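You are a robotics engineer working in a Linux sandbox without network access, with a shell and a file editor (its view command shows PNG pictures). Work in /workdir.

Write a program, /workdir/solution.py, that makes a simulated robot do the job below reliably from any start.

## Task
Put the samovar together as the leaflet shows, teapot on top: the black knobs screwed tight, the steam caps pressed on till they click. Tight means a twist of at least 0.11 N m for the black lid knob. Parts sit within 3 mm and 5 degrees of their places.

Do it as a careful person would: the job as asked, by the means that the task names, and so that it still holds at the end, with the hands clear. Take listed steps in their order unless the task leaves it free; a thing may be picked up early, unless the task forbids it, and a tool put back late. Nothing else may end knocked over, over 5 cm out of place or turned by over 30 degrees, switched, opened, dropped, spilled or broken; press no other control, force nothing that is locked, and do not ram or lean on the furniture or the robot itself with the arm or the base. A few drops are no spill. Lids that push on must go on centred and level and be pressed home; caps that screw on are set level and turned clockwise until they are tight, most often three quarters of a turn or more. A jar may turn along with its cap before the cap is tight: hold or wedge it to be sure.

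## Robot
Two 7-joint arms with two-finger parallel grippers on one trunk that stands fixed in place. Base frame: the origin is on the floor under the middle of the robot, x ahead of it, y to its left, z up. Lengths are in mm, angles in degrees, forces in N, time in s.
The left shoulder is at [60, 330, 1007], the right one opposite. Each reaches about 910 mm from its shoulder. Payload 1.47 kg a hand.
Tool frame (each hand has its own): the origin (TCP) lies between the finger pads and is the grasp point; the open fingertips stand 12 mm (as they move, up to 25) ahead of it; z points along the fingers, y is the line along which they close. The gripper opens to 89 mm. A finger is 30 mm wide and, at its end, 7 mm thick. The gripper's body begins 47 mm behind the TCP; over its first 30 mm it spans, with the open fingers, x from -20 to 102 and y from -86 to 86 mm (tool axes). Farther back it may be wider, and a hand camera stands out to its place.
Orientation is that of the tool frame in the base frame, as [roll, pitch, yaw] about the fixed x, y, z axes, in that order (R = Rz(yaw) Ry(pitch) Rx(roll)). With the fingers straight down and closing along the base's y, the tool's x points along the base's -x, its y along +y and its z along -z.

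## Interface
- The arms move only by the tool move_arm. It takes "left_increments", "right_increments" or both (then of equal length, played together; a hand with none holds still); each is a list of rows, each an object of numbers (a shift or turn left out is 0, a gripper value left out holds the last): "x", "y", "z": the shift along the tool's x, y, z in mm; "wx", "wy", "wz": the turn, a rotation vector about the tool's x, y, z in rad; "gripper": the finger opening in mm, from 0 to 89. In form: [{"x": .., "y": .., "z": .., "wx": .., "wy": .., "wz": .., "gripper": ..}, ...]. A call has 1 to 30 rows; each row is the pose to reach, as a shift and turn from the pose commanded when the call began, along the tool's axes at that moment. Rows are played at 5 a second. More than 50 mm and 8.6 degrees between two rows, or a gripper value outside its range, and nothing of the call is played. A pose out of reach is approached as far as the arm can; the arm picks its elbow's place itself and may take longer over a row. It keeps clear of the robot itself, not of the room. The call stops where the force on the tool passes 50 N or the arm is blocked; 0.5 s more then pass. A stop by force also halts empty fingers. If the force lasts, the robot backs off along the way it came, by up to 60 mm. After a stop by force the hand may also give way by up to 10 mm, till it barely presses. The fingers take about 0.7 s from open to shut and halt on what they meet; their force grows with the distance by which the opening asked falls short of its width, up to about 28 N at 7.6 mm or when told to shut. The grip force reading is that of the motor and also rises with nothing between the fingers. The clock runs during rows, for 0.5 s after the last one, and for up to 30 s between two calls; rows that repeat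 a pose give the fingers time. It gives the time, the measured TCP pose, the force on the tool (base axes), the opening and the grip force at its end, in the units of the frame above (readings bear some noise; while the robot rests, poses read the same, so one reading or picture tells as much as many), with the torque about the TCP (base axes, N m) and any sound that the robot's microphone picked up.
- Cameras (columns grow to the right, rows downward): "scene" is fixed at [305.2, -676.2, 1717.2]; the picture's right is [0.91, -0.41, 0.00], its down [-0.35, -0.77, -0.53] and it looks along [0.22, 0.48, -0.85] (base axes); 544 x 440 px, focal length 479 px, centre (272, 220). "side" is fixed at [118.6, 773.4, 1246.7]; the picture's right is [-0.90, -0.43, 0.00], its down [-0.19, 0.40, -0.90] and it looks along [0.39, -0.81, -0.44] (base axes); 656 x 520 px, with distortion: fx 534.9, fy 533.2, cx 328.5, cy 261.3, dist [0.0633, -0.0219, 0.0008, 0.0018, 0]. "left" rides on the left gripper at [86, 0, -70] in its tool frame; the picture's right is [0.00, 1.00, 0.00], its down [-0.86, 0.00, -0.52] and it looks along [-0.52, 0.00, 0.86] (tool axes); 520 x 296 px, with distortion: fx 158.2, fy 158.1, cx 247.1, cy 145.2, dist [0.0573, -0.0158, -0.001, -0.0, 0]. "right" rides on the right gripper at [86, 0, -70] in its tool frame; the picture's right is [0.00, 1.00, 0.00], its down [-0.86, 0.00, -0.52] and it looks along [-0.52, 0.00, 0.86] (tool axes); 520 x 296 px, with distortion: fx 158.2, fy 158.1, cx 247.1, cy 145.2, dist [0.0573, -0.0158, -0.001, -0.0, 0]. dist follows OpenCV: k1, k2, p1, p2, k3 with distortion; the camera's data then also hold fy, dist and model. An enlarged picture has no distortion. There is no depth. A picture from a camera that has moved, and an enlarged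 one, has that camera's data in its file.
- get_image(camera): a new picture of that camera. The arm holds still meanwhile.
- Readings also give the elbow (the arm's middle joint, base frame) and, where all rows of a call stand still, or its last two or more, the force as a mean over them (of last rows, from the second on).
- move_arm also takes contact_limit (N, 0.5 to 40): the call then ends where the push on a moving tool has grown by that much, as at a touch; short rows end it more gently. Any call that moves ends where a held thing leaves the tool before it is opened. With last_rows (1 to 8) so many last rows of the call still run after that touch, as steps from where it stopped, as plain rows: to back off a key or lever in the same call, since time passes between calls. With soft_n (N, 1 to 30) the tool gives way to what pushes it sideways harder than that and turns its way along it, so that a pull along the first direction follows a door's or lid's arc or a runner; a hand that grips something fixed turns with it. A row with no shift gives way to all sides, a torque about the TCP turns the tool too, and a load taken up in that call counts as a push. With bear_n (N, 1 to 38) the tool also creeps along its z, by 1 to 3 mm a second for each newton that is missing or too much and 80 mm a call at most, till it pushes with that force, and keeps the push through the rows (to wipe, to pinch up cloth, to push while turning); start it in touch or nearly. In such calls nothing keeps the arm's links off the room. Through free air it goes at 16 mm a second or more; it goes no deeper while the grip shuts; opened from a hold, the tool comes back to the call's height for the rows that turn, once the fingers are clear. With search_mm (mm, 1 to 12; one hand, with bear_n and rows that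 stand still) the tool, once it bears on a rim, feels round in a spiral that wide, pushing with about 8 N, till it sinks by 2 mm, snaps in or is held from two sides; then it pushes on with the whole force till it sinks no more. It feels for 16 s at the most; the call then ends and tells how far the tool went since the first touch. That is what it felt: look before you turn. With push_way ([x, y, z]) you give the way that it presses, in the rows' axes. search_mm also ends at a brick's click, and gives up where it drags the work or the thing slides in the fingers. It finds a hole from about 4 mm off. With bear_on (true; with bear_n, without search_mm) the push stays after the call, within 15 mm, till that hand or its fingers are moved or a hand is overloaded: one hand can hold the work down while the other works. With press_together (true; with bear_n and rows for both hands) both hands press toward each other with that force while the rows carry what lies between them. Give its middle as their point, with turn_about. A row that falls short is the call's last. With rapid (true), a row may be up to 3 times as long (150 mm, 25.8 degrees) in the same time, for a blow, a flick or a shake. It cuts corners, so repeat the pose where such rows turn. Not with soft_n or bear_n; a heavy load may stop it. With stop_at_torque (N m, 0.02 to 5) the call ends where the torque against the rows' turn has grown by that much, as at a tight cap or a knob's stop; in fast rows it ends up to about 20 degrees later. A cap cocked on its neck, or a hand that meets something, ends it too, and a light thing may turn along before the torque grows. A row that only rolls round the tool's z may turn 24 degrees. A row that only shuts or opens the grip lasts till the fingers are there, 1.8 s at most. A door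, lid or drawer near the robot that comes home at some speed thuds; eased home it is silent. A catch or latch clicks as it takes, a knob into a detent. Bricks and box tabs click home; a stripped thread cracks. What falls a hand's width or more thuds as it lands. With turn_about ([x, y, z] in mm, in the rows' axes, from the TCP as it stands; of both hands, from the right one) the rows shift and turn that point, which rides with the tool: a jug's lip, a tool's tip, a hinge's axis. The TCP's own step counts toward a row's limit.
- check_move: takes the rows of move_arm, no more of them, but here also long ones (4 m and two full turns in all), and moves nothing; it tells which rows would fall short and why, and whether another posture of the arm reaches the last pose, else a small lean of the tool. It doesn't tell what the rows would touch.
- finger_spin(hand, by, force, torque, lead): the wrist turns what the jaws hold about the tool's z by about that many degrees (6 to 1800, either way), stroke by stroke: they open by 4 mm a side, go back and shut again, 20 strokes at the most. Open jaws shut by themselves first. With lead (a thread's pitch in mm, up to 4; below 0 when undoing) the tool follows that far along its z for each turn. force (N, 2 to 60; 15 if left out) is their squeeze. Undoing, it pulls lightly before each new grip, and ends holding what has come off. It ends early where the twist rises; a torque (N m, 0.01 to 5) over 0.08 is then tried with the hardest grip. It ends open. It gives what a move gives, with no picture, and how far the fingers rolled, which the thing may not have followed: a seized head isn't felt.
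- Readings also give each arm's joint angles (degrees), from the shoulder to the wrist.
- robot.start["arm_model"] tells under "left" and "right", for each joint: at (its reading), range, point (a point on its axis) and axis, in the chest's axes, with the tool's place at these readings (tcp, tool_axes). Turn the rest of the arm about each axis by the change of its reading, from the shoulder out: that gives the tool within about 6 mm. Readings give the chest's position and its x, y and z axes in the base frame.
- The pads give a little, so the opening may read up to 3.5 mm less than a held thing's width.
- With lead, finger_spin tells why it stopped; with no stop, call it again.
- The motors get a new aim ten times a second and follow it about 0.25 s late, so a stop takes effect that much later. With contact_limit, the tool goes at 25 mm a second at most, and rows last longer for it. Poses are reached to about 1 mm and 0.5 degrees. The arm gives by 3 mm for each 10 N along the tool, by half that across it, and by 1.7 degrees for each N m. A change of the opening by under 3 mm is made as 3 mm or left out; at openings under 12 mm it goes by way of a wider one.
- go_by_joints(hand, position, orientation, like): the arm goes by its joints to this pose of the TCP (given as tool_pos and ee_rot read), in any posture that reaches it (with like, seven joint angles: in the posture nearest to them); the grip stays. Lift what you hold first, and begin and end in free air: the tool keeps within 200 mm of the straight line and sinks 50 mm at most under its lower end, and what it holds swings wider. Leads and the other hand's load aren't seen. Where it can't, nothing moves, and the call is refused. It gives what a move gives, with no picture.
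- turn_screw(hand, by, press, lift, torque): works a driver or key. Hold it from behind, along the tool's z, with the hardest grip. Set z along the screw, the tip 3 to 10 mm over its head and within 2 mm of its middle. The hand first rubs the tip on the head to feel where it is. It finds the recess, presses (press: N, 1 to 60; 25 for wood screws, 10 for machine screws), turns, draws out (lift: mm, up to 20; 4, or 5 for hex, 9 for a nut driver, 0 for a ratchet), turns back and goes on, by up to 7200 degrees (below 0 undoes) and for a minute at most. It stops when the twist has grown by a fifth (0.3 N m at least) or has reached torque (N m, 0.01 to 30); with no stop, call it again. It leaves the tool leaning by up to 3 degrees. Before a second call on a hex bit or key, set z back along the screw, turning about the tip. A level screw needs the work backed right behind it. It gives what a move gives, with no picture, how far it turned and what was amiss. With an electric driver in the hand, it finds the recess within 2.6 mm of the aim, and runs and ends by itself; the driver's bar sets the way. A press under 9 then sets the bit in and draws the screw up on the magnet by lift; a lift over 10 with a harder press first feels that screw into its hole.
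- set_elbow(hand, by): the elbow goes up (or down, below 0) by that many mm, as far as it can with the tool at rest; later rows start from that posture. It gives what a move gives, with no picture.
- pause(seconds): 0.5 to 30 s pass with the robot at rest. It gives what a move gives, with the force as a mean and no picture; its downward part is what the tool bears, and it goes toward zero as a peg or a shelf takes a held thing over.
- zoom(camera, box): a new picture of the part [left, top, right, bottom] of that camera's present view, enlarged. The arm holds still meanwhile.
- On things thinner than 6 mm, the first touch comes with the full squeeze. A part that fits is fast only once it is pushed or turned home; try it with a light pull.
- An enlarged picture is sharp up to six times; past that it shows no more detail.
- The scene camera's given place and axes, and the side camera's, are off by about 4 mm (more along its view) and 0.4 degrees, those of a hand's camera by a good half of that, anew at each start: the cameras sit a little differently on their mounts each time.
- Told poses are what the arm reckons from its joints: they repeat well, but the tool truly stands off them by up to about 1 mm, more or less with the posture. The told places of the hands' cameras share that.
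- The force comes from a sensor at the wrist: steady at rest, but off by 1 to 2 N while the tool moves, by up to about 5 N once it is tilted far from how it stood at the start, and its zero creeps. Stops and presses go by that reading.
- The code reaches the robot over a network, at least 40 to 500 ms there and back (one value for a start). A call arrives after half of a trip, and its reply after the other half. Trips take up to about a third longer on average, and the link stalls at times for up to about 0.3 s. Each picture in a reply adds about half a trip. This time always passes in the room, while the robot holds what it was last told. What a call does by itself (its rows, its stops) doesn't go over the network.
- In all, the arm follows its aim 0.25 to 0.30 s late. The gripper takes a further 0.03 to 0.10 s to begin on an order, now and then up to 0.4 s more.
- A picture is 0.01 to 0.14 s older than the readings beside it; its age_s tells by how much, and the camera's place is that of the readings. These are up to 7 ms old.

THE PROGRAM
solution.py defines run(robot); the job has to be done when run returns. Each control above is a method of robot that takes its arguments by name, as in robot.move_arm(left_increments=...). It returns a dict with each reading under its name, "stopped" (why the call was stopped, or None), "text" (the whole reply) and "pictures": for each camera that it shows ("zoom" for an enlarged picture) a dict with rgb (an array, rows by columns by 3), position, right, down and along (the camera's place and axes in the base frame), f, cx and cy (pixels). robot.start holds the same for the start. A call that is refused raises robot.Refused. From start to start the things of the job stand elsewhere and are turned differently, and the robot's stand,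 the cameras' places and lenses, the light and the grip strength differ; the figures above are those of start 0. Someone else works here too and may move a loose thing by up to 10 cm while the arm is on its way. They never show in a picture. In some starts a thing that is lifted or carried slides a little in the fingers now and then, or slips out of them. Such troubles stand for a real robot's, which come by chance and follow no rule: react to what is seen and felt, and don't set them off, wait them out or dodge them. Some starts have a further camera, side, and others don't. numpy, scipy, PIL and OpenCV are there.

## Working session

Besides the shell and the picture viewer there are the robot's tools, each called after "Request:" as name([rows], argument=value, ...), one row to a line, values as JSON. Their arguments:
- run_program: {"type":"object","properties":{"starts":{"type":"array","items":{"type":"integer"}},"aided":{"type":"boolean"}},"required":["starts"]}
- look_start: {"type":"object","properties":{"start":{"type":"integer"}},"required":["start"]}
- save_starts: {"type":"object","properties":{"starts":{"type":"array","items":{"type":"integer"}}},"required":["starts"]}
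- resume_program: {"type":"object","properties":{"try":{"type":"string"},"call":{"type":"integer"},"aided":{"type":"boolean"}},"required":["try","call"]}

Start 0 reads:
time_s: 0.0
left_tool_pos: [371.7, 124.6, 1094.0]
left_ee_rot: [179.9, 0.0, -179.9]
left_contact_force: [0.0, 0.0, 0.0]
left_torque: [0.0, 0.0, 0.0]
left_opening: 88.8
left_grip_force: 0.1
left_joint angles: [40.5, -20.2, -5.7, 116.2, -2.0, 84.0, -144.6]
left_elbow: [23.9, 368.2, 1300.1]
right_tool_pos: [329.6, -211.4, 1143.2]
right_ee_rot: [-180.0, 0.0, -180.0]
right_contact_force: [0.0, 0.0, 0.0]
right_torque: [0.0, 0.0, 0.0]
right_opening: 88.8
right_grip_force: 0.1
right_joint angles: [65.1, -38.5, -25.0, 117.1, -15.4, 98.4, -137.2]
right_elbow: [19.2, -471.0, 1266.0]
chest position: [-0.2, 0.1, 1007.0]
chest axes: [[1.0, 0.0004, 0.0], [-0.0004, 1.0, 0.0], [0.0, 0.0, 1.0]]
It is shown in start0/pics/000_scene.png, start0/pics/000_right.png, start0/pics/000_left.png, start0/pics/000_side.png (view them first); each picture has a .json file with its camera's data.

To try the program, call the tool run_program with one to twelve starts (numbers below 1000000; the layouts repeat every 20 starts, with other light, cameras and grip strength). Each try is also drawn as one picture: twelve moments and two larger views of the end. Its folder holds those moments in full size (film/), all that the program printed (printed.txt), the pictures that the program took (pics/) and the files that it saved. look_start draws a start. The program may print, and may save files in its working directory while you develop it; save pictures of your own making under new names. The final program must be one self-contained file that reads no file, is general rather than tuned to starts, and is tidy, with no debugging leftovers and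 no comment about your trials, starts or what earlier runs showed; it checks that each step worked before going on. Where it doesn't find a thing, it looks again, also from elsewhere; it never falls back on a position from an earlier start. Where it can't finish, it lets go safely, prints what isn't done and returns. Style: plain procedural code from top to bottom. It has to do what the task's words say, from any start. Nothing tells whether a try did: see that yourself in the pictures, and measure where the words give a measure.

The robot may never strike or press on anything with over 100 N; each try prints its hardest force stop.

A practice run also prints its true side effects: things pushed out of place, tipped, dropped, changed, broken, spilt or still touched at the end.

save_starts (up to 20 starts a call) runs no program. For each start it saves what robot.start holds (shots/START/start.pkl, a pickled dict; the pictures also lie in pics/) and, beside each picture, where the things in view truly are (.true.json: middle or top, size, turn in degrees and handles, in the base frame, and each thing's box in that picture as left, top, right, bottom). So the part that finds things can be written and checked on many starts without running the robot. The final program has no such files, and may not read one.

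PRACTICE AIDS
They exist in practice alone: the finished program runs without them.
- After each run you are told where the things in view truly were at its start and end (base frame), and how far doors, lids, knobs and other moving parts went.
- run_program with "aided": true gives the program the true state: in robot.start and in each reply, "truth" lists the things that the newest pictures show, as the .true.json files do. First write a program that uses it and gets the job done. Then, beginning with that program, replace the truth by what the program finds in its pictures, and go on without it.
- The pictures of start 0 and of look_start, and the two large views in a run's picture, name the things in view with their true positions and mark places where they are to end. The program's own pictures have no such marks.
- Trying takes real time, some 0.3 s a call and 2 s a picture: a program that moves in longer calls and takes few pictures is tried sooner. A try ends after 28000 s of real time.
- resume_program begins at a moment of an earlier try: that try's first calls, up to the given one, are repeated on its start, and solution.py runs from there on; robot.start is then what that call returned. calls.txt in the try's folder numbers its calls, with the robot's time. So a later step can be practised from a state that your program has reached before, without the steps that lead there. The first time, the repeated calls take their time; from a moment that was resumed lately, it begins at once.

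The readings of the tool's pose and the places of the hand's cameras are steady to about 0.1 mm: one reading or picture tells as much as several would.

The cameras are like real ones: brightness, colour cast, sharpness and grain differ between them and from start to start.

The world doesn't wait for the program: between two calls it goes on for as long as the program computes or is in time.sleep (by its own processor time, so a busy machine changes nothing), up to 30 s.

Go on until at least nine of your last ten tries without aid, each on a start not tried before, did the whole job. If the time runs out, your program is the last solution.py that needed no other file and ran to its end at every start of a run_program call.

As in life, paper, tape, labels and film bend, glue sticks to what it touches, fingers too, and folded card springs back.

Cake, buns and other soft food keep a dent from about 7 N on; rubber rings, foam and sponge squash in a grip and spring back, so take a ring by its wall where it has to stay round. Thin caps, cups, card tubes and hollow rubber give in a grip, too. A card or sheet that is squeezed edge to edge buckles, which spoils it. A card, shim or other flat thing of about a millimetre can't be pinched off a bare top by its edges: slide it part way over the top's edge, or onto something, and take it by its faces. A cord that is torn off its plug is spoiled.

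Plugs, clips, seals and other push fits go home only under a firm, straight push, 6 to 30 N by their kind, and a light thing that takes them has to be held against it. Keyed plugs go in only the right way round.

```bash
cd /workdir; ls -laR . | head -60; cat start0/pics/*.json; nproc; python3 -V
```

```text
.:
total 16
drwxr-xr-x  4 agent agent 4096 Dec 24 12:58 .
drwxr-xr-x 22 root  root  4096 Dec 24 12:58 ..
drwxr-xr-x  2 agent agent 4096 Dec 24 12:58 pics
drwxr-xr-x  3 agent agent 4096 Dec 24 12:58 start0

./pics:
total 8
drwxr-xr-x 2 agent agent 4096 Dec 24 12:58 .
drwxr-xr-x 4 agent agent 4096 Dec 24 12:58 ..

./start0:
total 12
drwxr-xr-x 3 agent agent 4096 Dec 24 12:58 .
drwxr-xr-x 4 agent agent 4096 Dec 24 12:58 ..
drwxr-xr-x 2 agent agent 4096 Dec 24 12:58 pics

./start0/pics:
total 1432
drwxr-xr-x 2 agent agent   4096 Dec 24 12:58 .
drwxr-xr-x 3 agent agent   4096 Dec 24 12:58 ..
-rw-r--r-- 1 agent agent    270 Jan  1  1970 000_left.json
-rw-r--r-- 1 agent agent 264309 Jan  1  1970 000_left.png
-rw-r--r-- 1 agent agent    267 Jan  1  1970 000_right.json
-rw-r--r-- 1 agent agent 268333 Jan  1  1970 000_right.png
-rw-r--r-- 1 agent agent    196 Jan  1  1970 000_scene.json
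-rw-r--r-- 1 agent agent 405363 Jan  1  1970 000_scene.png
-rw-r--r-- 1 agent agent    274 Jan  1  1970 000_side.json
-rw-r--r-- 1 agent agent 496476 Jan  1  1970 000_side.png
{"position": [286.3, 125.3, 1164.6], "right": [-0.0005, 1.0, 0.0012], "down": [0.8554, -0.0003, 0.5181], "along": [0.5181, 0.0013, -0.8554], "f": 158.2, "cx": 247.1, "cy": 145.2, "fy": 158.1, "dist": [0.0573, -0.0158, -0.001, -0.0, 0], "model": "radial", "age_s": 0.035}{"position": [244.5, -210.5, 1214.4], "right": [0.0, 1.0, 0.0006], "down": [0.8551, -0.0004, 0.5184], "along": [0.5184, 0.0005, -0.8551], "f": 158.2, "cx": 247.1, "cy": 145.2, "fy": 158.1, "dist": [0.0573, -0.0158, -0.001, -0.0, 0], "model": "radial", "age_s": 0.022}{"position": [305.2, -676.2, 1717.2], "right": [0.9125, -0.4092, 0.0], "down": [-0.3467, -0.7732, -0.531], "along": [0.2173, 0.4845, -0.8474], "f": 479.0, "cx": 272.0, "cy": 220.0, "age_s": 0.037}{"position": [118.6, 773.4, 1246.7], "right": [-0.902, -0.4318, 0.0], "down": [-0.1898, 0.3965, -0.8982], "along": [0.3878, -0.8102, -0.4395], "f": 534.9, "cx": 328.5, "cy": 261.3, "fy": 533.2, "dist": [0.0633, -0.0219, 0.0008, 0.0018, 0], "model": "radial", "age_s": 0.083}2
Python 3.13.15
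```

View /workdir/start0/pics/000_scene.png

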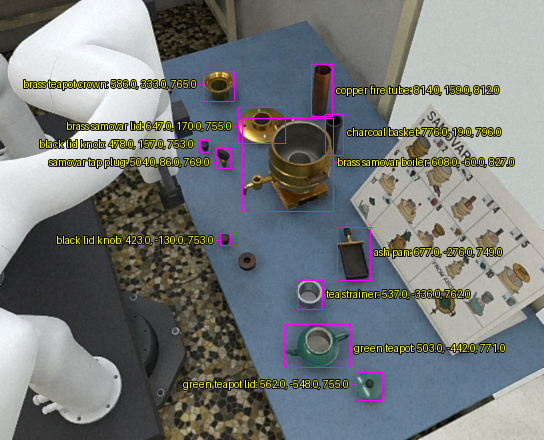

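View /workdir/start0/pics/000_right.png

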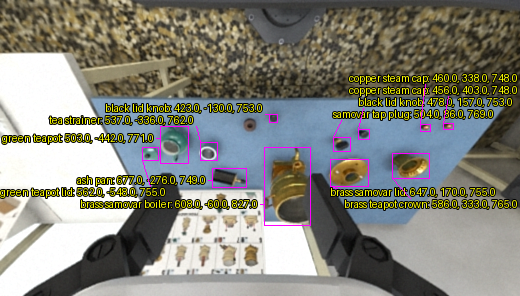

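View /workdir/start0/pics/000_left.png

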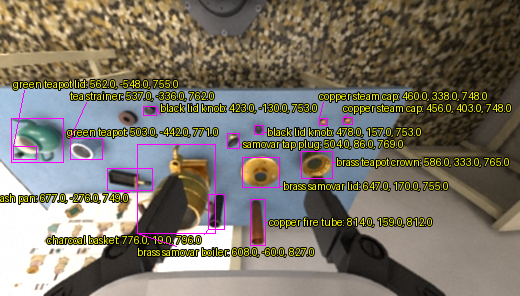

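View /workdir/start0/pics/000_side.png

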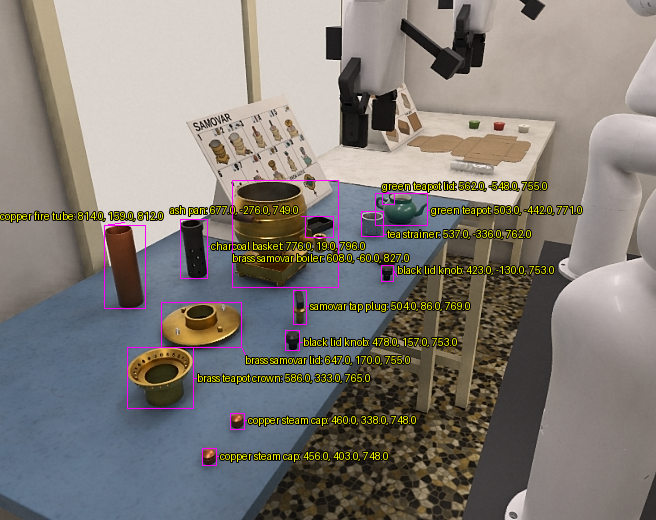

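Request:
save_starts(starts=[0,1,2,3,4,5,6,7,8,9,10,11,12,13,14,15,16,17,18,19])

```text
shots/0: start.pkl, pics/000_scene.true.json, pics/000_right.true.json, pics/000_left.true.json, pics/000_side.true.json
shots/1: start.pkl, pics/000_scene.true.json, pics/000_right.true.json, pics/000_left.true.json, pics/000_side.true.json
shots/2: start.pkl, pics/000_scene.true.json, pics/000_right.true.json, pics/000_left.true.json, pics/000_side.true.json
shots/3: start.pkl, pics/000_scene.true.json, pics/000_right.true.json, pics/000_left.true.json, pics/000_side.true.json
shots/4: start.pkl, pics/000_scene.true.json, pics/000_right.true.json, pics/000_left.true.json, pics/000_side.true.json
shots/5: start.pkl, pics/000_scene.true.json, pics/000_right.true.json, pics/000_left.true.json, pics/000_side.true.json
shots/6: start.pkl, pics/000_scene.true.json, pics/000_right.true.json, pics/000_left.true.json, pics/000_side.true.json
shots/7: start.pkl, pics/000_scene.true.json, pics/000_right.true.json, pics/000_left.true.json, pics/000_side.true.json
shots/8: start.pkl, pics/000_scene.true.json, pics/000_right.true.json, pics/000_left.true.json, pics/000_side.true.json
shots/9: start.pkl, pics/000_scene.true.json, pics/000_right.true.json, pics/000_left.true.json, pics/000_side.true.json
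shots/10: start.pkl, pics/000_scene.true.json, pics/000_right.true.json, pics/000_left.true.json, pics/000_side.true.json
shots/11: start.pkl, pics/000_scene.true.json, pics/000_right.true.json, pics/000_left.true.json, pics/000_side.true.json
shots/12: start.pkl, pics/000_scene.true.json, pics/000_right.true.json, pics/000_left.true.json, pics/000_side.true.json
shots/13: start.pkl, pics/000_scene.true.json, pics/000_right.true.json, pics/000_left.true.json, pics/000_side.true.json
shots/14: start.pkl, pics/000_scene.true.json, pics/000_right.true.json, pics/000_left.true.json, pics/000_side.true.json
shots/15: start.pkl, pics/000_scene.true.json, pics/000_right.true.json, pics/000_left.true.json, pics/000_side.true.json
shots/16: start.pkl, pics/000_scene.true.json, pics/000_right.true.json, pics/000_left.true.json, pics/000_side.true.json
shots/17: start.pkl, pics/000_scene.true.json, pics/000_right.true.json, pics/000_left.true.json, pics/000_side.true.json
shots/18: start.pkl, pics/000_scene.true.json, pics/000_right.true.json, pics/000_left.true.json, pics/000_side.true.json
shots/19: start.pkl, pics/000_scene.true.json, pics/000_right.true.json, pics/000_left.true.json, pics/000_side.true.json
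```

```bash
cd /workdir; cat > solution.py <<'EOF'
import numpy as np
from PIL import Image
def run(robot):
    print({k:(v if k!='pictures' else list(v)) for k,v in robot.start.items()})
    print([m for m in dir(robot)])
    for i,(cam,box) in enumerate([("scene",[340,90,544,360]),("scene",[350,100,460,220]),("scene",[400,160,510,280]),("scene",[434,220,544,340]),("side",[180,85,345,225]),("side",[190,100,270,180]),("side",[250,100,330,180]),("scene",[230,110,350,220]),("side",[220,170,350,300])]):
        r=robot.zoom(camera=cam,box=box)
        p=r['pictures']['zoom']
        print({k:v for k,v in p.items() if k!='rgb'},p['rgb'].shape)
    print(r['text'])
EOF
```

```text
(no output)
```

Request:
run_program(starts=[0], aided=true)

```text
start 0: the program ran to its end; ended at 1 s after 9 calls; force stops 0; side effects: none; picture: runs/002_start0/film.png
truly, at the start (base frame, mm): ash pan middle [677.0, -276.0, 749.0], turned 72.0 degrees; samovar tap plug middle [504.0, 86.0, 769.0], turned 126.0 degrees; copper fire tube middle [814.0, 159.0, 812.0], turned 115.0 degrees; charcoal basket middle [776.0, 19.0, 796.0], turned -9.0 degrees; brass samovar lid middle [647.0, 170.0, 755.0], turned -104.0 degrees; brass teapot crown middle [586.0, 333.0, 765.0], turned -65.0 degrees; green teapot middle [503.0, -442.0, 771.0], turned -6.0 degrees; tea strainer middle [537.0, -336.0, 762.0], turned -159.0 degrees; green teapot lid middle [562.0, -548.0, 755.0], turned 47.0 degrees; black lid knob middle [423.0, -130.0, 753.0], turned -43.0 degrees; black lid knob middle [478.0, 157.0, 753.0], turned -10.0 degrees; copper steam cap middle [456.0, 403.0, 748.0], turned 154.0 degrees; copper steam cap middle [460.0, 338.0, 748.0], turned -59.0 degrees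; brass samovar boiler middle [608.0, -60.0, 827.0], turned -90.0 degrees
truly, at the end (base frame, mm): ash pan middle [677.0, -276.0, 749.0], turned 72.0 degrees; samovar tap plug middle [504.0, 86.0, 769.0], turned 126.0 degrees; copper fire tube middle [814.0, 159.0, 812.0], turned 115.0 degrees; charcoal basket middle [776.0, 19.0, 796.0], turned -9.0 degrees; brass samovar lid middle [647.0, 170.0, 755.0], turned -104.0 degrees; brass teapot crown middle [586.0, 333.0, 765.0], turned -65.0 degrees; green teapot middle [503.0, -442.0, 771.0], turned -6.0 degrees; tea strainer middle [537.0, -336.0, 762.0], turned -159.0 degrees; green teapot lid middle [562.0, -548.0, 755.0], turned 47.0 degrees; black lid knob middle [423.0, -130.0, 753.0], turned -43.0 degrees; black lid knob middle [478.0, 157.0, 753.0], turned -10.0 degrees; copper steam cap middle [456.0, 403.0, 748.0], turned 154.0 degrees; copper steam cap middle [460.0, 338.0, 748.0], turned -59.0 degrees; brass samovar boiler middle [608.0, -60.0, 827.0], turned -90.0 degrees
__lt__', '__module__', '__ne__', '__new__', '__reduce__', '__reduce_ex__', '__repr__', '__setattr__', '__sizeof__', '__static_attributes__', '__str__', '__subclasshook__', '__weakref__', '_answer', '_n', 'start']
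{'position': array([ 305.2, -676.2, 1717.2]), 'right': array([ 0.9125, -0.4092,  0.    ]), 'down': array([-0.3467, -0.7732, -0.531 ]), 'along': array([ 0.2173,  0.4845, -0.8474]), 'f': 780.6, 'cx': 100.7, 'cy': 211.9, 'age_s': 0.05} (440, 544, 3)
{'position': array([ 305.2, -676.2, 1717.2]), 'right': array([ 0.9125, -0.4092,  0.    ]), 'down': array([-0.3467, -0.7732, -0.531 ]), 'along': array([ 0.2173,  0.4845, -0.8474]), 'f': 1756.2, 'cx': -215.7, 'cy': 440.0, 'age_s': 0.083} (440, 544, 3)
{'position': array([ 305.2, -676.2, 1717.2]), 'right': array([ 0.9125, -0.4092,  0.    ]), 'down': array([-0.3467, -0.7732, -0.531 ]), 'along': array([ 0.2173,  0.4845, -0.8474]), 'f': 1756.2, 'cx': -399.0, 'cy': 220.0, 'age_s': 0.05} (440, 544, 3)
{'position': array([ 305.2, -676.2, 1717.2]), 'right': array([ 0.9125, -0.4092,  0.    ]), 'down': array([-0.3467, -0.7732, -0.531 ]), 'along': array([ 0.2173,  0.4845, -0.8474]), 'f': 1756.2, 'cx': -453.3, 'cy': 0.0, 'age_s': 0.083} (440, 544, 3)
{'position': array([ 118.6,  773.4, 1246.7]), 'right': array([-0.902 , -0.4318,  0.    ]), 'down': array([-0.1898,  0.3965, -0.8982]), 'along': array([ 0.3878, -0.8102, -0.4395]), 'f': 1998.1, 'cx': 573.5, 'cy': 656.5, 'age_s': 0.096} (521, 656, 3)
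{'position': array([ 118.6,  773.4, 1246.7]), 'right': array([-0.902 , -0.4318,  0.    ]), 'down': array([-0.1898,  0.3965, -0.8982]), 'along': array([ 0.3878, -0.8102, -0.4395]), 'f': 3495.8, 'cx': 969.4, 'cy': 1051.8, 'age_s': 0.072} (521, 656, 3)
{'position': array([ 118.6,  773.4, 1246.7]), 'right': array([-0.902 , -0.4318,  0.    ]), 'down': array([-0.1898,  0.3965, -0.8982]), 'along': array([ 0.3878, -0.8102, -0.4395]), 'f': 3499.3, 'cx': 579.4, 'cy': 1053.4, 'age_s': 0.039} (521, 656, 3)
{'position': array([ 305.2, -676.2, 1717.2]), 'right': array([ 0.9125, -0.4092,  0.    ]), 'down': array([-0.3467, -0.7732, -0.531 ]), 'along': array([ 0.2173,  0.4845, -0.8474]), 'f': 1915.9, 'cx': 200.0, 'cy': 440.0, 'age_s': 0.093} (440, 544, 3)
{'position': array([ 118.6,  773.4, 1246.7]), 'right': array([-0.902 , -0.4318,  0.    ]), 'down': array([-0.1898,  0.3965, -0.8982]), 'along': array([ 0.3878, -0.8102, -0.4395]), 'f': 2138.9, 'cx': 501.5, 'cy': 365.7, 'age_s': 0.049} (521, 656, 3)
4.00 times; it has an f, cx and cy of its own
```

```bash
cd /workdir; ls -R runs | head -60; head -c 7000 runs/002_start0/printed.txt; cat shots/0/pics/000_scene.true.json; cat shots/0/pics/000_side.true.json
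```

```text
runs:
002_start0

runs/002_start0:
calls.txt
film
film.png
pics
printed.txt
solution.py

runs/002_start0/film:
00_0s.png
01_0s.png
02_0s.png
03_0s.png
04_0s.png
05_0s.png
06_1s.png
07_1s.png
08_1s.png
09_1s.png
10_1s.png
11_1s.png

runs/002_start0/pics:
000_left.json
000_left.png
000_right.json
000_right.png
000_scene.json
000_scene.png
000_side.json
000_side.png
001_zoom.json
001_zoom.png
002_zoom.json
002_zoom.png
003_zoom.json
003_zoom.png
004_zoom.json
004_zoom.png
005_zoom.json
005_zoom.png
006_zoom.json
006_zoom.png
007_zoom.json
007_zoom.png
008_zoom.json
008_zoom.png
009_zoom.json
009_zoom.png
{'stopped': None, 'text': 'time_s: 0.0\nleft_tool_pos: [371.7, 124.6, 1094.0]\nleft_ee_rot: [179.9, 0.0, -179.9]\nleft_contact_force: [0.0, 0.0, 0.0]\nleft_torque: [0.0, 0.0, 0.0]\nleft_opening: 88.8\nleft_grip_force: 0.1\nleft_joint angles: [40.5, -20.2, -5.7, 116.2, -2.0, 84.0, -144.6]\nleft_elbow: [23.9, 368.2, 1300.1]\nright_tool_pos: [329.6, -211.4, 1143.2]\nright_ee_rot: [-180.0, 0.0, -180.0]\nright_contact_force: [0.0, 0.0, 0.0]\nright_torque: [0.0, 0.0, 0.0]\nright_opening: 88.8\nright_grip_force: 0.1\nright_joint angles: [65.1, -38.5, -25.0, 117.1, -15.4, 98.4, -137.2]\nright_elbow: [19.2, -471.0, 1266.0]\nchest position: [-0.2, 0.1, 1007.0]\nchest axes: [[1.0, 0.0004, 0.0], [-0.0004, 1.0, 0.0], [0.0, 0.0, 1.0]]', 'time_s': 0.0, 'left_tool_pos': [371.7, 124.6, 1094.0], 'left_ee_rot': [179.9, 0.0, -179.9], 'left_contact_force': [0.0, 0.0, 0.0], 'left_torque': [0.0, 0.0, 0.0], 'left_opening': 88.8, 'left_grip_force': 0.1, 'left_joint angles': [40.5, -20.2, -5.7, 116.2, -2.0, 84.0, -144.6], 'left_elbow': [23.9, 368.2, 1300.1], 'right_tool_pos': [329.6, -211.4, 1143.2], 'right_ee_rot': [-180.0, 0.0, -180.0], 'right_contact_force': [0.0, 0.0, 0.0], 'right_torque':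 [0.0, 0.0, 0.0], 'right_opening': 88.8, 'right_grip_force': 0.1, 'right_joint angles': [65.1, -38.5, -25.0, 117.1, -15.4, 98.4, -137.2], 'right_elbow': [19.2, -471.0, 1266.0], 'chest position': [-0.2, 0.1, 1007.0], 'chest axes': [[1.0, 0.0004, 0.0], [-0.0004, 1.0, 0.0], [0.0, 0.0, 1.0]], 'truth': [{'name': 'ash pan', 'centre': [677.0, -276.0, 749.0], 'size': [128.0, 60.0, 19.0], 'yaw': 72.0, 'tilt': 0, 'foot_top_z': [740.0, 759.0]}, {'name': 'samovar tap plug', 'centre': [504.0, 86.0, 769.0], 'size': [36.0, 22.0, 58.0], 'yaw': 126.0, 'tilt': 0, 'foot_top_z': [740.0, 798.0]}, {'name': 'copper fire tube', 'centre': [814.0, 159.0, 812.0], 'size': [44.0, 44.0, 145.0], 'yaw': 115.0, 'tilt': 0, 'foot_top_z': [740.0, 885.0]}, {'name': 'charcoal basket', 'centre': [776.0, 19.0, 796.0], 'size': [43.0, 43.0, 112.0], 'yaw': -9.0, 'tilt': 0, 'foot_top_z': [740.0, 852.0]}, {'name': 'brass samovar lid', 'centre': [647.0, 170.0, 755.0], 'size': [132.0, 132.0, 30.0], 'yaw': -104.0, 'tilt': 0, 'foot_top_z': [740.0, 770.0]}, {'name': 'brass teapot crown', 'centre': [586.0, 333.0, 765.0], 'size': [85.0, 83.0, 50.0], 'yaw': -65.0, 'tilt': 0, 'foot_top_z': [740.0, 790.0]}, {'name': 'green teapot', 'centre': [503.0, -442.0, 771.0], 'size': [141.0, 85.0, 63.0], 'yaw': -6.0, 'tilt': 0, 'foot_top_z': [740.0, 803.0]}, {'name': 'tea strainer', 'centre': [537.0, -336.0, 762.0], 'size': [53.0, 53.0, 44.0], 'yaw': -159.0, 'tilt': 0, 'foot_top_z': [740.0, 784.0]}, {'name': 'green teapot lid', 'centre': [562.0, -548.0, 755.0], 'size': [53.0, 53.0, 30.0], 'yaw': 47.0, 'tilt': 0, 'foot_top_z': [740.0, 770.0]}, {'name': 'black lid knob', 'centre': [423.0, -130.0, 753.0], 'size': [23.0, 23.0, 27.0], 'yaw': -43.0, 'tilt': 0, 'foot_top_z': [740.0, 767.0]}, {'name': 'black lid knob', 'centre': [478.0, 157.0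, 753.0], 'size': [23.0, 23.0, 27.0], 'yaw': -10.0, 'tilt': 0, 'foot_top_z': [740.0, 767.0]}, {'name': 'copper steam cap', 'centre': [456.0, 403.0, 748.0], 'size': [16.0, 16.0, 15.0], 'yaw': 154.0, 'tilt': 0, 'foot_top_z': [740.0, 755.0]}, {'name': 'copper steam cap', 'centre': [460.0, 338.0, 748.0], 'size': [16.0, 16.0, 15.0], 'yaw': -59.0, 'tilt': 0, 'foot_top_z': [740.0, 755.0]}, {'name': 'brass samovar boiler', 'centre': [608.0, -60.0, 827.0], 'size': [195.0, 218.0, 175.0], 'yaw': -90.0, 'tilt': 0, 'foot_top_z': [740.0, 915.0]}], 'pictures': ['scene', 'right', 'left', 'side'], 'arm_model': {'left': {'at': [40.45, -20.19, -5.67, 116.18, -2.01, 83.97, -144.62], 'range': [[-175.0, 175.0], [-116.0, 118.0], [-175.0, 175.0], [-3.0, 181.0], [-175.0, 175.0], [-95.0, 178.0], [-175.0, 175.0]], 'point': [[60.0, 330.0, 0.0], [60.0, 330.0, 0.0], [-16.9, 395.6, 275.0], [23.7, 367.7, 293.0], [309.8, 168.2, 333.8], [309.8, 168.2, 333.8], [371.8, 124.3, 236.7]], 'axis': [[0.0, 0.0, -1.0], [0.6488, 0.7609, 0.0], [0.2626, -0.2239, -0.9386], [0.5751, 0.8174, -0.0341], [-0.8112, 0.5752, 0.1059], [0.5785, 0.8157, 0.0008], [0.0002, -0.0011, 1.0]], 'slides': [False, False, False, False, False, False, False], 'tcp': [371.7, 124.5, 86.9], 'tool_axes': [[-1.0, -0.0006, 0.0002], [-0.0006, 1.0, 0.0011], [-0.0002, 0.0011, -1.0]]}, 'right': {'at': [65.09, -38.5, -24.95, 117.08, -15.39, 98.38, -137.22], 'range': [[-175.0, 175.0], [-116.0, 118.0], [-175.0, 175.0], [-3.0, 181.0], [-175.0, 175.0], [-95.0, 178.0], [-175.0, 175.0]], 'point': [[60.0, -330.0, 0.0], [60.0, -330.0, 0.0], [-16.8, -495.4, 229.3], [19.0, -471.0, 258.9], [273.6, -263.4, 382.9], [273.6, -263.4, 382.9], [329.4, -211.7, 286.0]], 'axis': [[0.0, 0.0, 1.0], [-0.907, 0.4212, 0.0], [-0.2622, -0.5646, 0.7826], [-0.6833, 0.6813, 0.2626],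 [0.7261, 0.6718, 0.1462], [-0.6792, 0.734, 0.0001], [0.0004, 0.0004, -1.0]], 'slides': [False, False, False, False, False, False, False], 'tcp': [329.5, -211.7, 136.2], 'tool_axes': [[-1.0, 0.0001, -0.0004], [0.0001, 1.0, 0.0004], [0.0004, 0.0004, -1.0]]}}}
['Refused', '__class__', '__delattr__', '__dict__', '__dir__', '__doc__', '__eq__', '__firstlineno__', '__format__', '__ge__', '__getattr__', '__getattribute__', '__getstate__', '__gt__', '__hash__', '__init__', '__init_subclass__', '__le__', '__lt__', '__module__', '__ne__', '__new__', '__reduce__', '__reduce_ex__', '__repr__', '__setattr__', '__sizeof__', '__static_attributes__', '__str__', '__subclasshook__', '__weakref__', '_answer', '_n', 'start']
{'position': array([ 305.2, -676.2, 1717.2]), 'right': array([ 0.9125, -0.4092,  0.    ]), 'down': array([-0.3467, -0.7732, -0.531 ]), 'along': array([ 0.2173,  0.4845, -0.8474]), 'f': 780.6, 'cx': 100.7, 'cy': 211.9, 'age_s': 0.05} (440, 544, 3)
{'position': array([ 305.2, -676.2, 1717.2]), 'right': array([ 0.9125, -0.4092,  0.    ]), 'down': array([-0.3467, -0.7732, -0.531 ]), 'along': array([ 0.2173,  0.4845, -0.8474]), 'f': 1756.2, 'cx': -215.7, 'cy': 440.0, 'age_s': 0.083} (440, 544, 3)
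{'position': array([ 305.2, -676.2, 1717.2]), 'right': array([ 0.9125, -0.4092,  0.    ]), 'down': array([-0.3467, -0.7732, -0.531 ]), 'along': array([ 0.2173,  0.4845, -0.8474]), 'f': 1756.2, 'cx': -399.0, 'cy': 220.0, 'age_s': 0.05} (440, 544, 3)
{'position': array([ 305.2, -676.2, 1717.2]), 'right': array([ 0.9125, -0.4092,  0.    ]), 'down': array([-0.3467, -0.7732, -0.531 ]), 'along': array([ 0.2173,  0.4845, -0.8474]), 'f': 1756.2, 'cx': -453.3, 'cy': 0.0, 'age_s': 0.083} (440, 544, 3)
{'position': array([ 118.6,  773.4, 1246.7]), 'right': array([-0.902 , -0.4318,  0.    ]), 'down': array([-0.1898,  0.3965, -0.8982]), 'along': array([ 0.3878, -0.8102, -0.4395]), 'f': 1998.1, 'cx': 573.5, 'cy': 656.5, 'age_s': 0.096} (521, 656, 3)
{'position': array([ 118.6,  773.4, 1246.7]), 'right': array([-0.902 , -0.4318,  0.    ]), 'down': array([-0.1898,  0.3965, -0.8982]), 'along': array([ 0.3878, -0.8102, -0.4395]), 'f': 3495.8, 'cx': 969.4, 'cy': 1051.8, 'age_s': 0.072} (521, 656, 3)
{'po{"time_s": 0.0, "things": [{"name": "ash pan", "centre": [677.0, -276.0, 749.0], "size": [128.0, 60.0, 19.0], "yaw": 72.0, "tilt": 0, "foot_top_z": [740.0, 759.0], "box": [337, 227, 370, 280]}, {"name": "samovar tap plug", "centre": [504.0, 86.0, 769.0], "size": [36.0, 22.0, 58.0], "yaw": 126.0, "tilt": 0, "foot_top_z": [740.0, 798.0], "box": [216, 148, 230, 168]}, {"name": "copper fire tube", "centre": [814.0, 159.0, 812.0], "size": [44.0, 44.0, 145.0], "yaw": 115.0, "tilt": 0, "foot_top_z": [740.0, 885.0], "box": [311, 64, 332, 116]}, {"name": "charcoal basket", "centre": [776.0, 19.0, 796.0], "size": [43.0, 43.0, 112.0], "yaw": -9.0, "tilt": 0, "foot_top_z": [740.0, 852.0], "box": [325, 114, 343, 155]}, {"name": "brass samovar lid", "centre": [647.0, 170.0, 755.0], "size": [132.0, 132.0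, 30.0], "yaw": -104.0, "tilt": 0, "foot_top_z": [740.0, 770.0], "box": [238, 107, 285, 143]}, {"name": "brass teapot crown", "centre": [586.0, 333.0, 765.0], "size": [85.0, 83.0, 50.0], "yaw": -65.0, "tilt": 0, "foot_top_z": [740.0, 790.0], "box": [203, 71, 234, 101]}, {"name": "green teapot", "centre": [503.0, -442.0, 771.0], "size": [141.0, 85.0, 63.0], "yaw": -6.0, "tilt": 0, "foot_top_z": [740.0, 803.0], "box": [284, 324, 350, 367]}, {"name": "tea strainer", "centre": [537.0, -336.0, 762.0], "size": [53.0, 53.0, 44.0], "yaw": -159.0, "tilt": 0, "foot_top_z": [740.0, 784.0], "box": [297, 280, 322, 309]}, {"name": "green teapot lid", "centre": [562.0, -548.0, 755.0], "size": [53.0, 53.0, 30.0], "yaw": 47.0, "tilt": 0, "foot_top_z": [740.0, 770.0], "box": [355, 372, 382, 400]}, {"name": "black lid knob", "centre": [423.0, -130.0, 753.0], "size": [23.0, 23.0, 27.0], "yaw": -43.0, "tilt": 0, "foot_top_z": [740.0, 767.0], "box": [220, 233, 230, 245]}, {"name": "black lid knob", "centre": [478.0, 157.0, 753.0], "size": [23.0, 23.0, 27.0], "yaw": -10.0, "tilt": 0, "foot_top_z": [740.0, 767.0], "box": [200, 140, 209, 152]}, {"name": "copper steam cap", "centre": [456.0, 403.0, 748.0], "size": [16.0, 16.0, 15.0], "yaw": 154.0, "tilt": 0, "foot_top_z": [740.0, 755.0]}, {"name": "copper steam cap", "centre": [460.0, 338.0, 748.0], "size": [16.0, 16.0, 15.0], "yaw": -59.0, "tilt": 0, "foot_top_z": [740.0, 755.0]}, {"name": "brass samovar boiler", "centre": [608.0, -60.0, 827.0], "size": [195.0, 218.0, 175.0], "yaw": -90.0, "tilt": 0, "foot_top_z": [740.0, 915.0], "box": [242, 118, 333, 211]}]}{"time_s": 0.0, "things": [{"name": "ash pan", "centre": [677.0, -276.0, 749.0], "size": [128.0, 60.0, 19.0], "yaw": 72.0, "tilt": 0, "foot_top_z": [740.0, 759.0], "box": [305, 216, 333, 237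]}, {"name": "samovar tap plug", "centre": [504.0, 86.0, 769.0], "size": [36.0, 22.0, 58.0], "yaw": 126.0, "tilt": 0, "foot_top_z": [740.0, 798.0], "box": [293, 290, 306, 324]}, {"name": "copper fire tube", "centre": [814.0, 159.0, 812.0], "size": [44.0, 44.0, 145.0], "yaw": 115.0, "tilt": 0, "foot_top_z": [740.0, 885.0], "box": [104, 225, 145, 308]}, {"name": "charcoal basket", "centre": [776.0, 19.0, 796.0], "size": [43.0, 43.0, 112.0], "yaw": -9.0, "tilt": 0, "foot_top_z": [740.0, 852.0], "box": [180, 219, 207, 278]}, {"name": "brass samovar lid", "centre": [647.0, 170.0, 755.0], "size": [132.0, 132.0, 30.0], "yaw": -104.0, "tilt": 0, "foot_top_z": [740.0, 770.0], "box": [161, 302, 241, 347]}, {"name": "brass teapot crown", "centre": [586.0, 333.0, 765.0], "size": [85.0, 83.0, 50.0], "yaw": -65.0, "tilt": 0, "foot_top_z": [740.0, 790.0], "box": [127, 347, 193, 408]}, {"name": "green teapot", "centre": [503.0, -442.0, 771.0], "size": [141.0, 85.0, 63.0], "yaw": -6.0, "tilt": 0, "foot_top_z": [740.0, 803.0], "box": [375, 193, 427, 225]}, {"name": "tea strainer", "centre": [537.0, -336.0, 762.0], "size": [53.0, 53.0, 44.0], "yaw": -159.0, "tilt": 0, "foot_top_z": [740.0, 784.0], "box": [361, 211, 383, 236]}, {"name": "green teapot lid", "centre": [562.0, -548.0, 755.0], "size": [53.0, 53.0, 30.0], "yaw": 47.0, "tilt": 0, "foot_top_z": [740.0, 770.0], "box": [382, 193, 394, 204]}, {"name": "black lid knob", "centre": [423.0, -130.0, 753.0], "size": [23.0, 23.0, 27.0], "yaw": -43.0, "tilt": 0, "foot_top_z": [740.0, 767.0], "box": [381, 265, 393, 281]}, {"name": "black lid knob", "centre": [478.0, 157.0, 753.0], "size": [23.0, 23.0, 27.0], "yaw": -10.0, "tilt": 0, "foot_top_z": [740.0, 767.0], "box": [285, 330, 299, 350]}, {"name": "copper steam cap", "centre": [456.0, 403.0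, 748.0], "size": [16.0, 16.0, 15.0], "yaw": 154.0, "tilt": 0, "foot_top_z": [740.0, 755.0], "box": [202, 448, 216, 465]}, {"name": "copper steam cap", "centre": [460.0, 338.0, 748.0], "size": [16.0, 16.0, 15.0], "yaw": -59.0, "tilt": 0, "foot_top_z": [740.0, 755.0], "box": [230, 413, 244, 429]}, {"name": "brass samovar boiler", "centre": [608.0, -60.0, 827.0], "size": [195.0, 218.0, 175.0], "yaw": -90.0, "tilt": 0, "foot_top_z": [740.0, 915.0], "box": [232, 180, 338, 287]}]}
```

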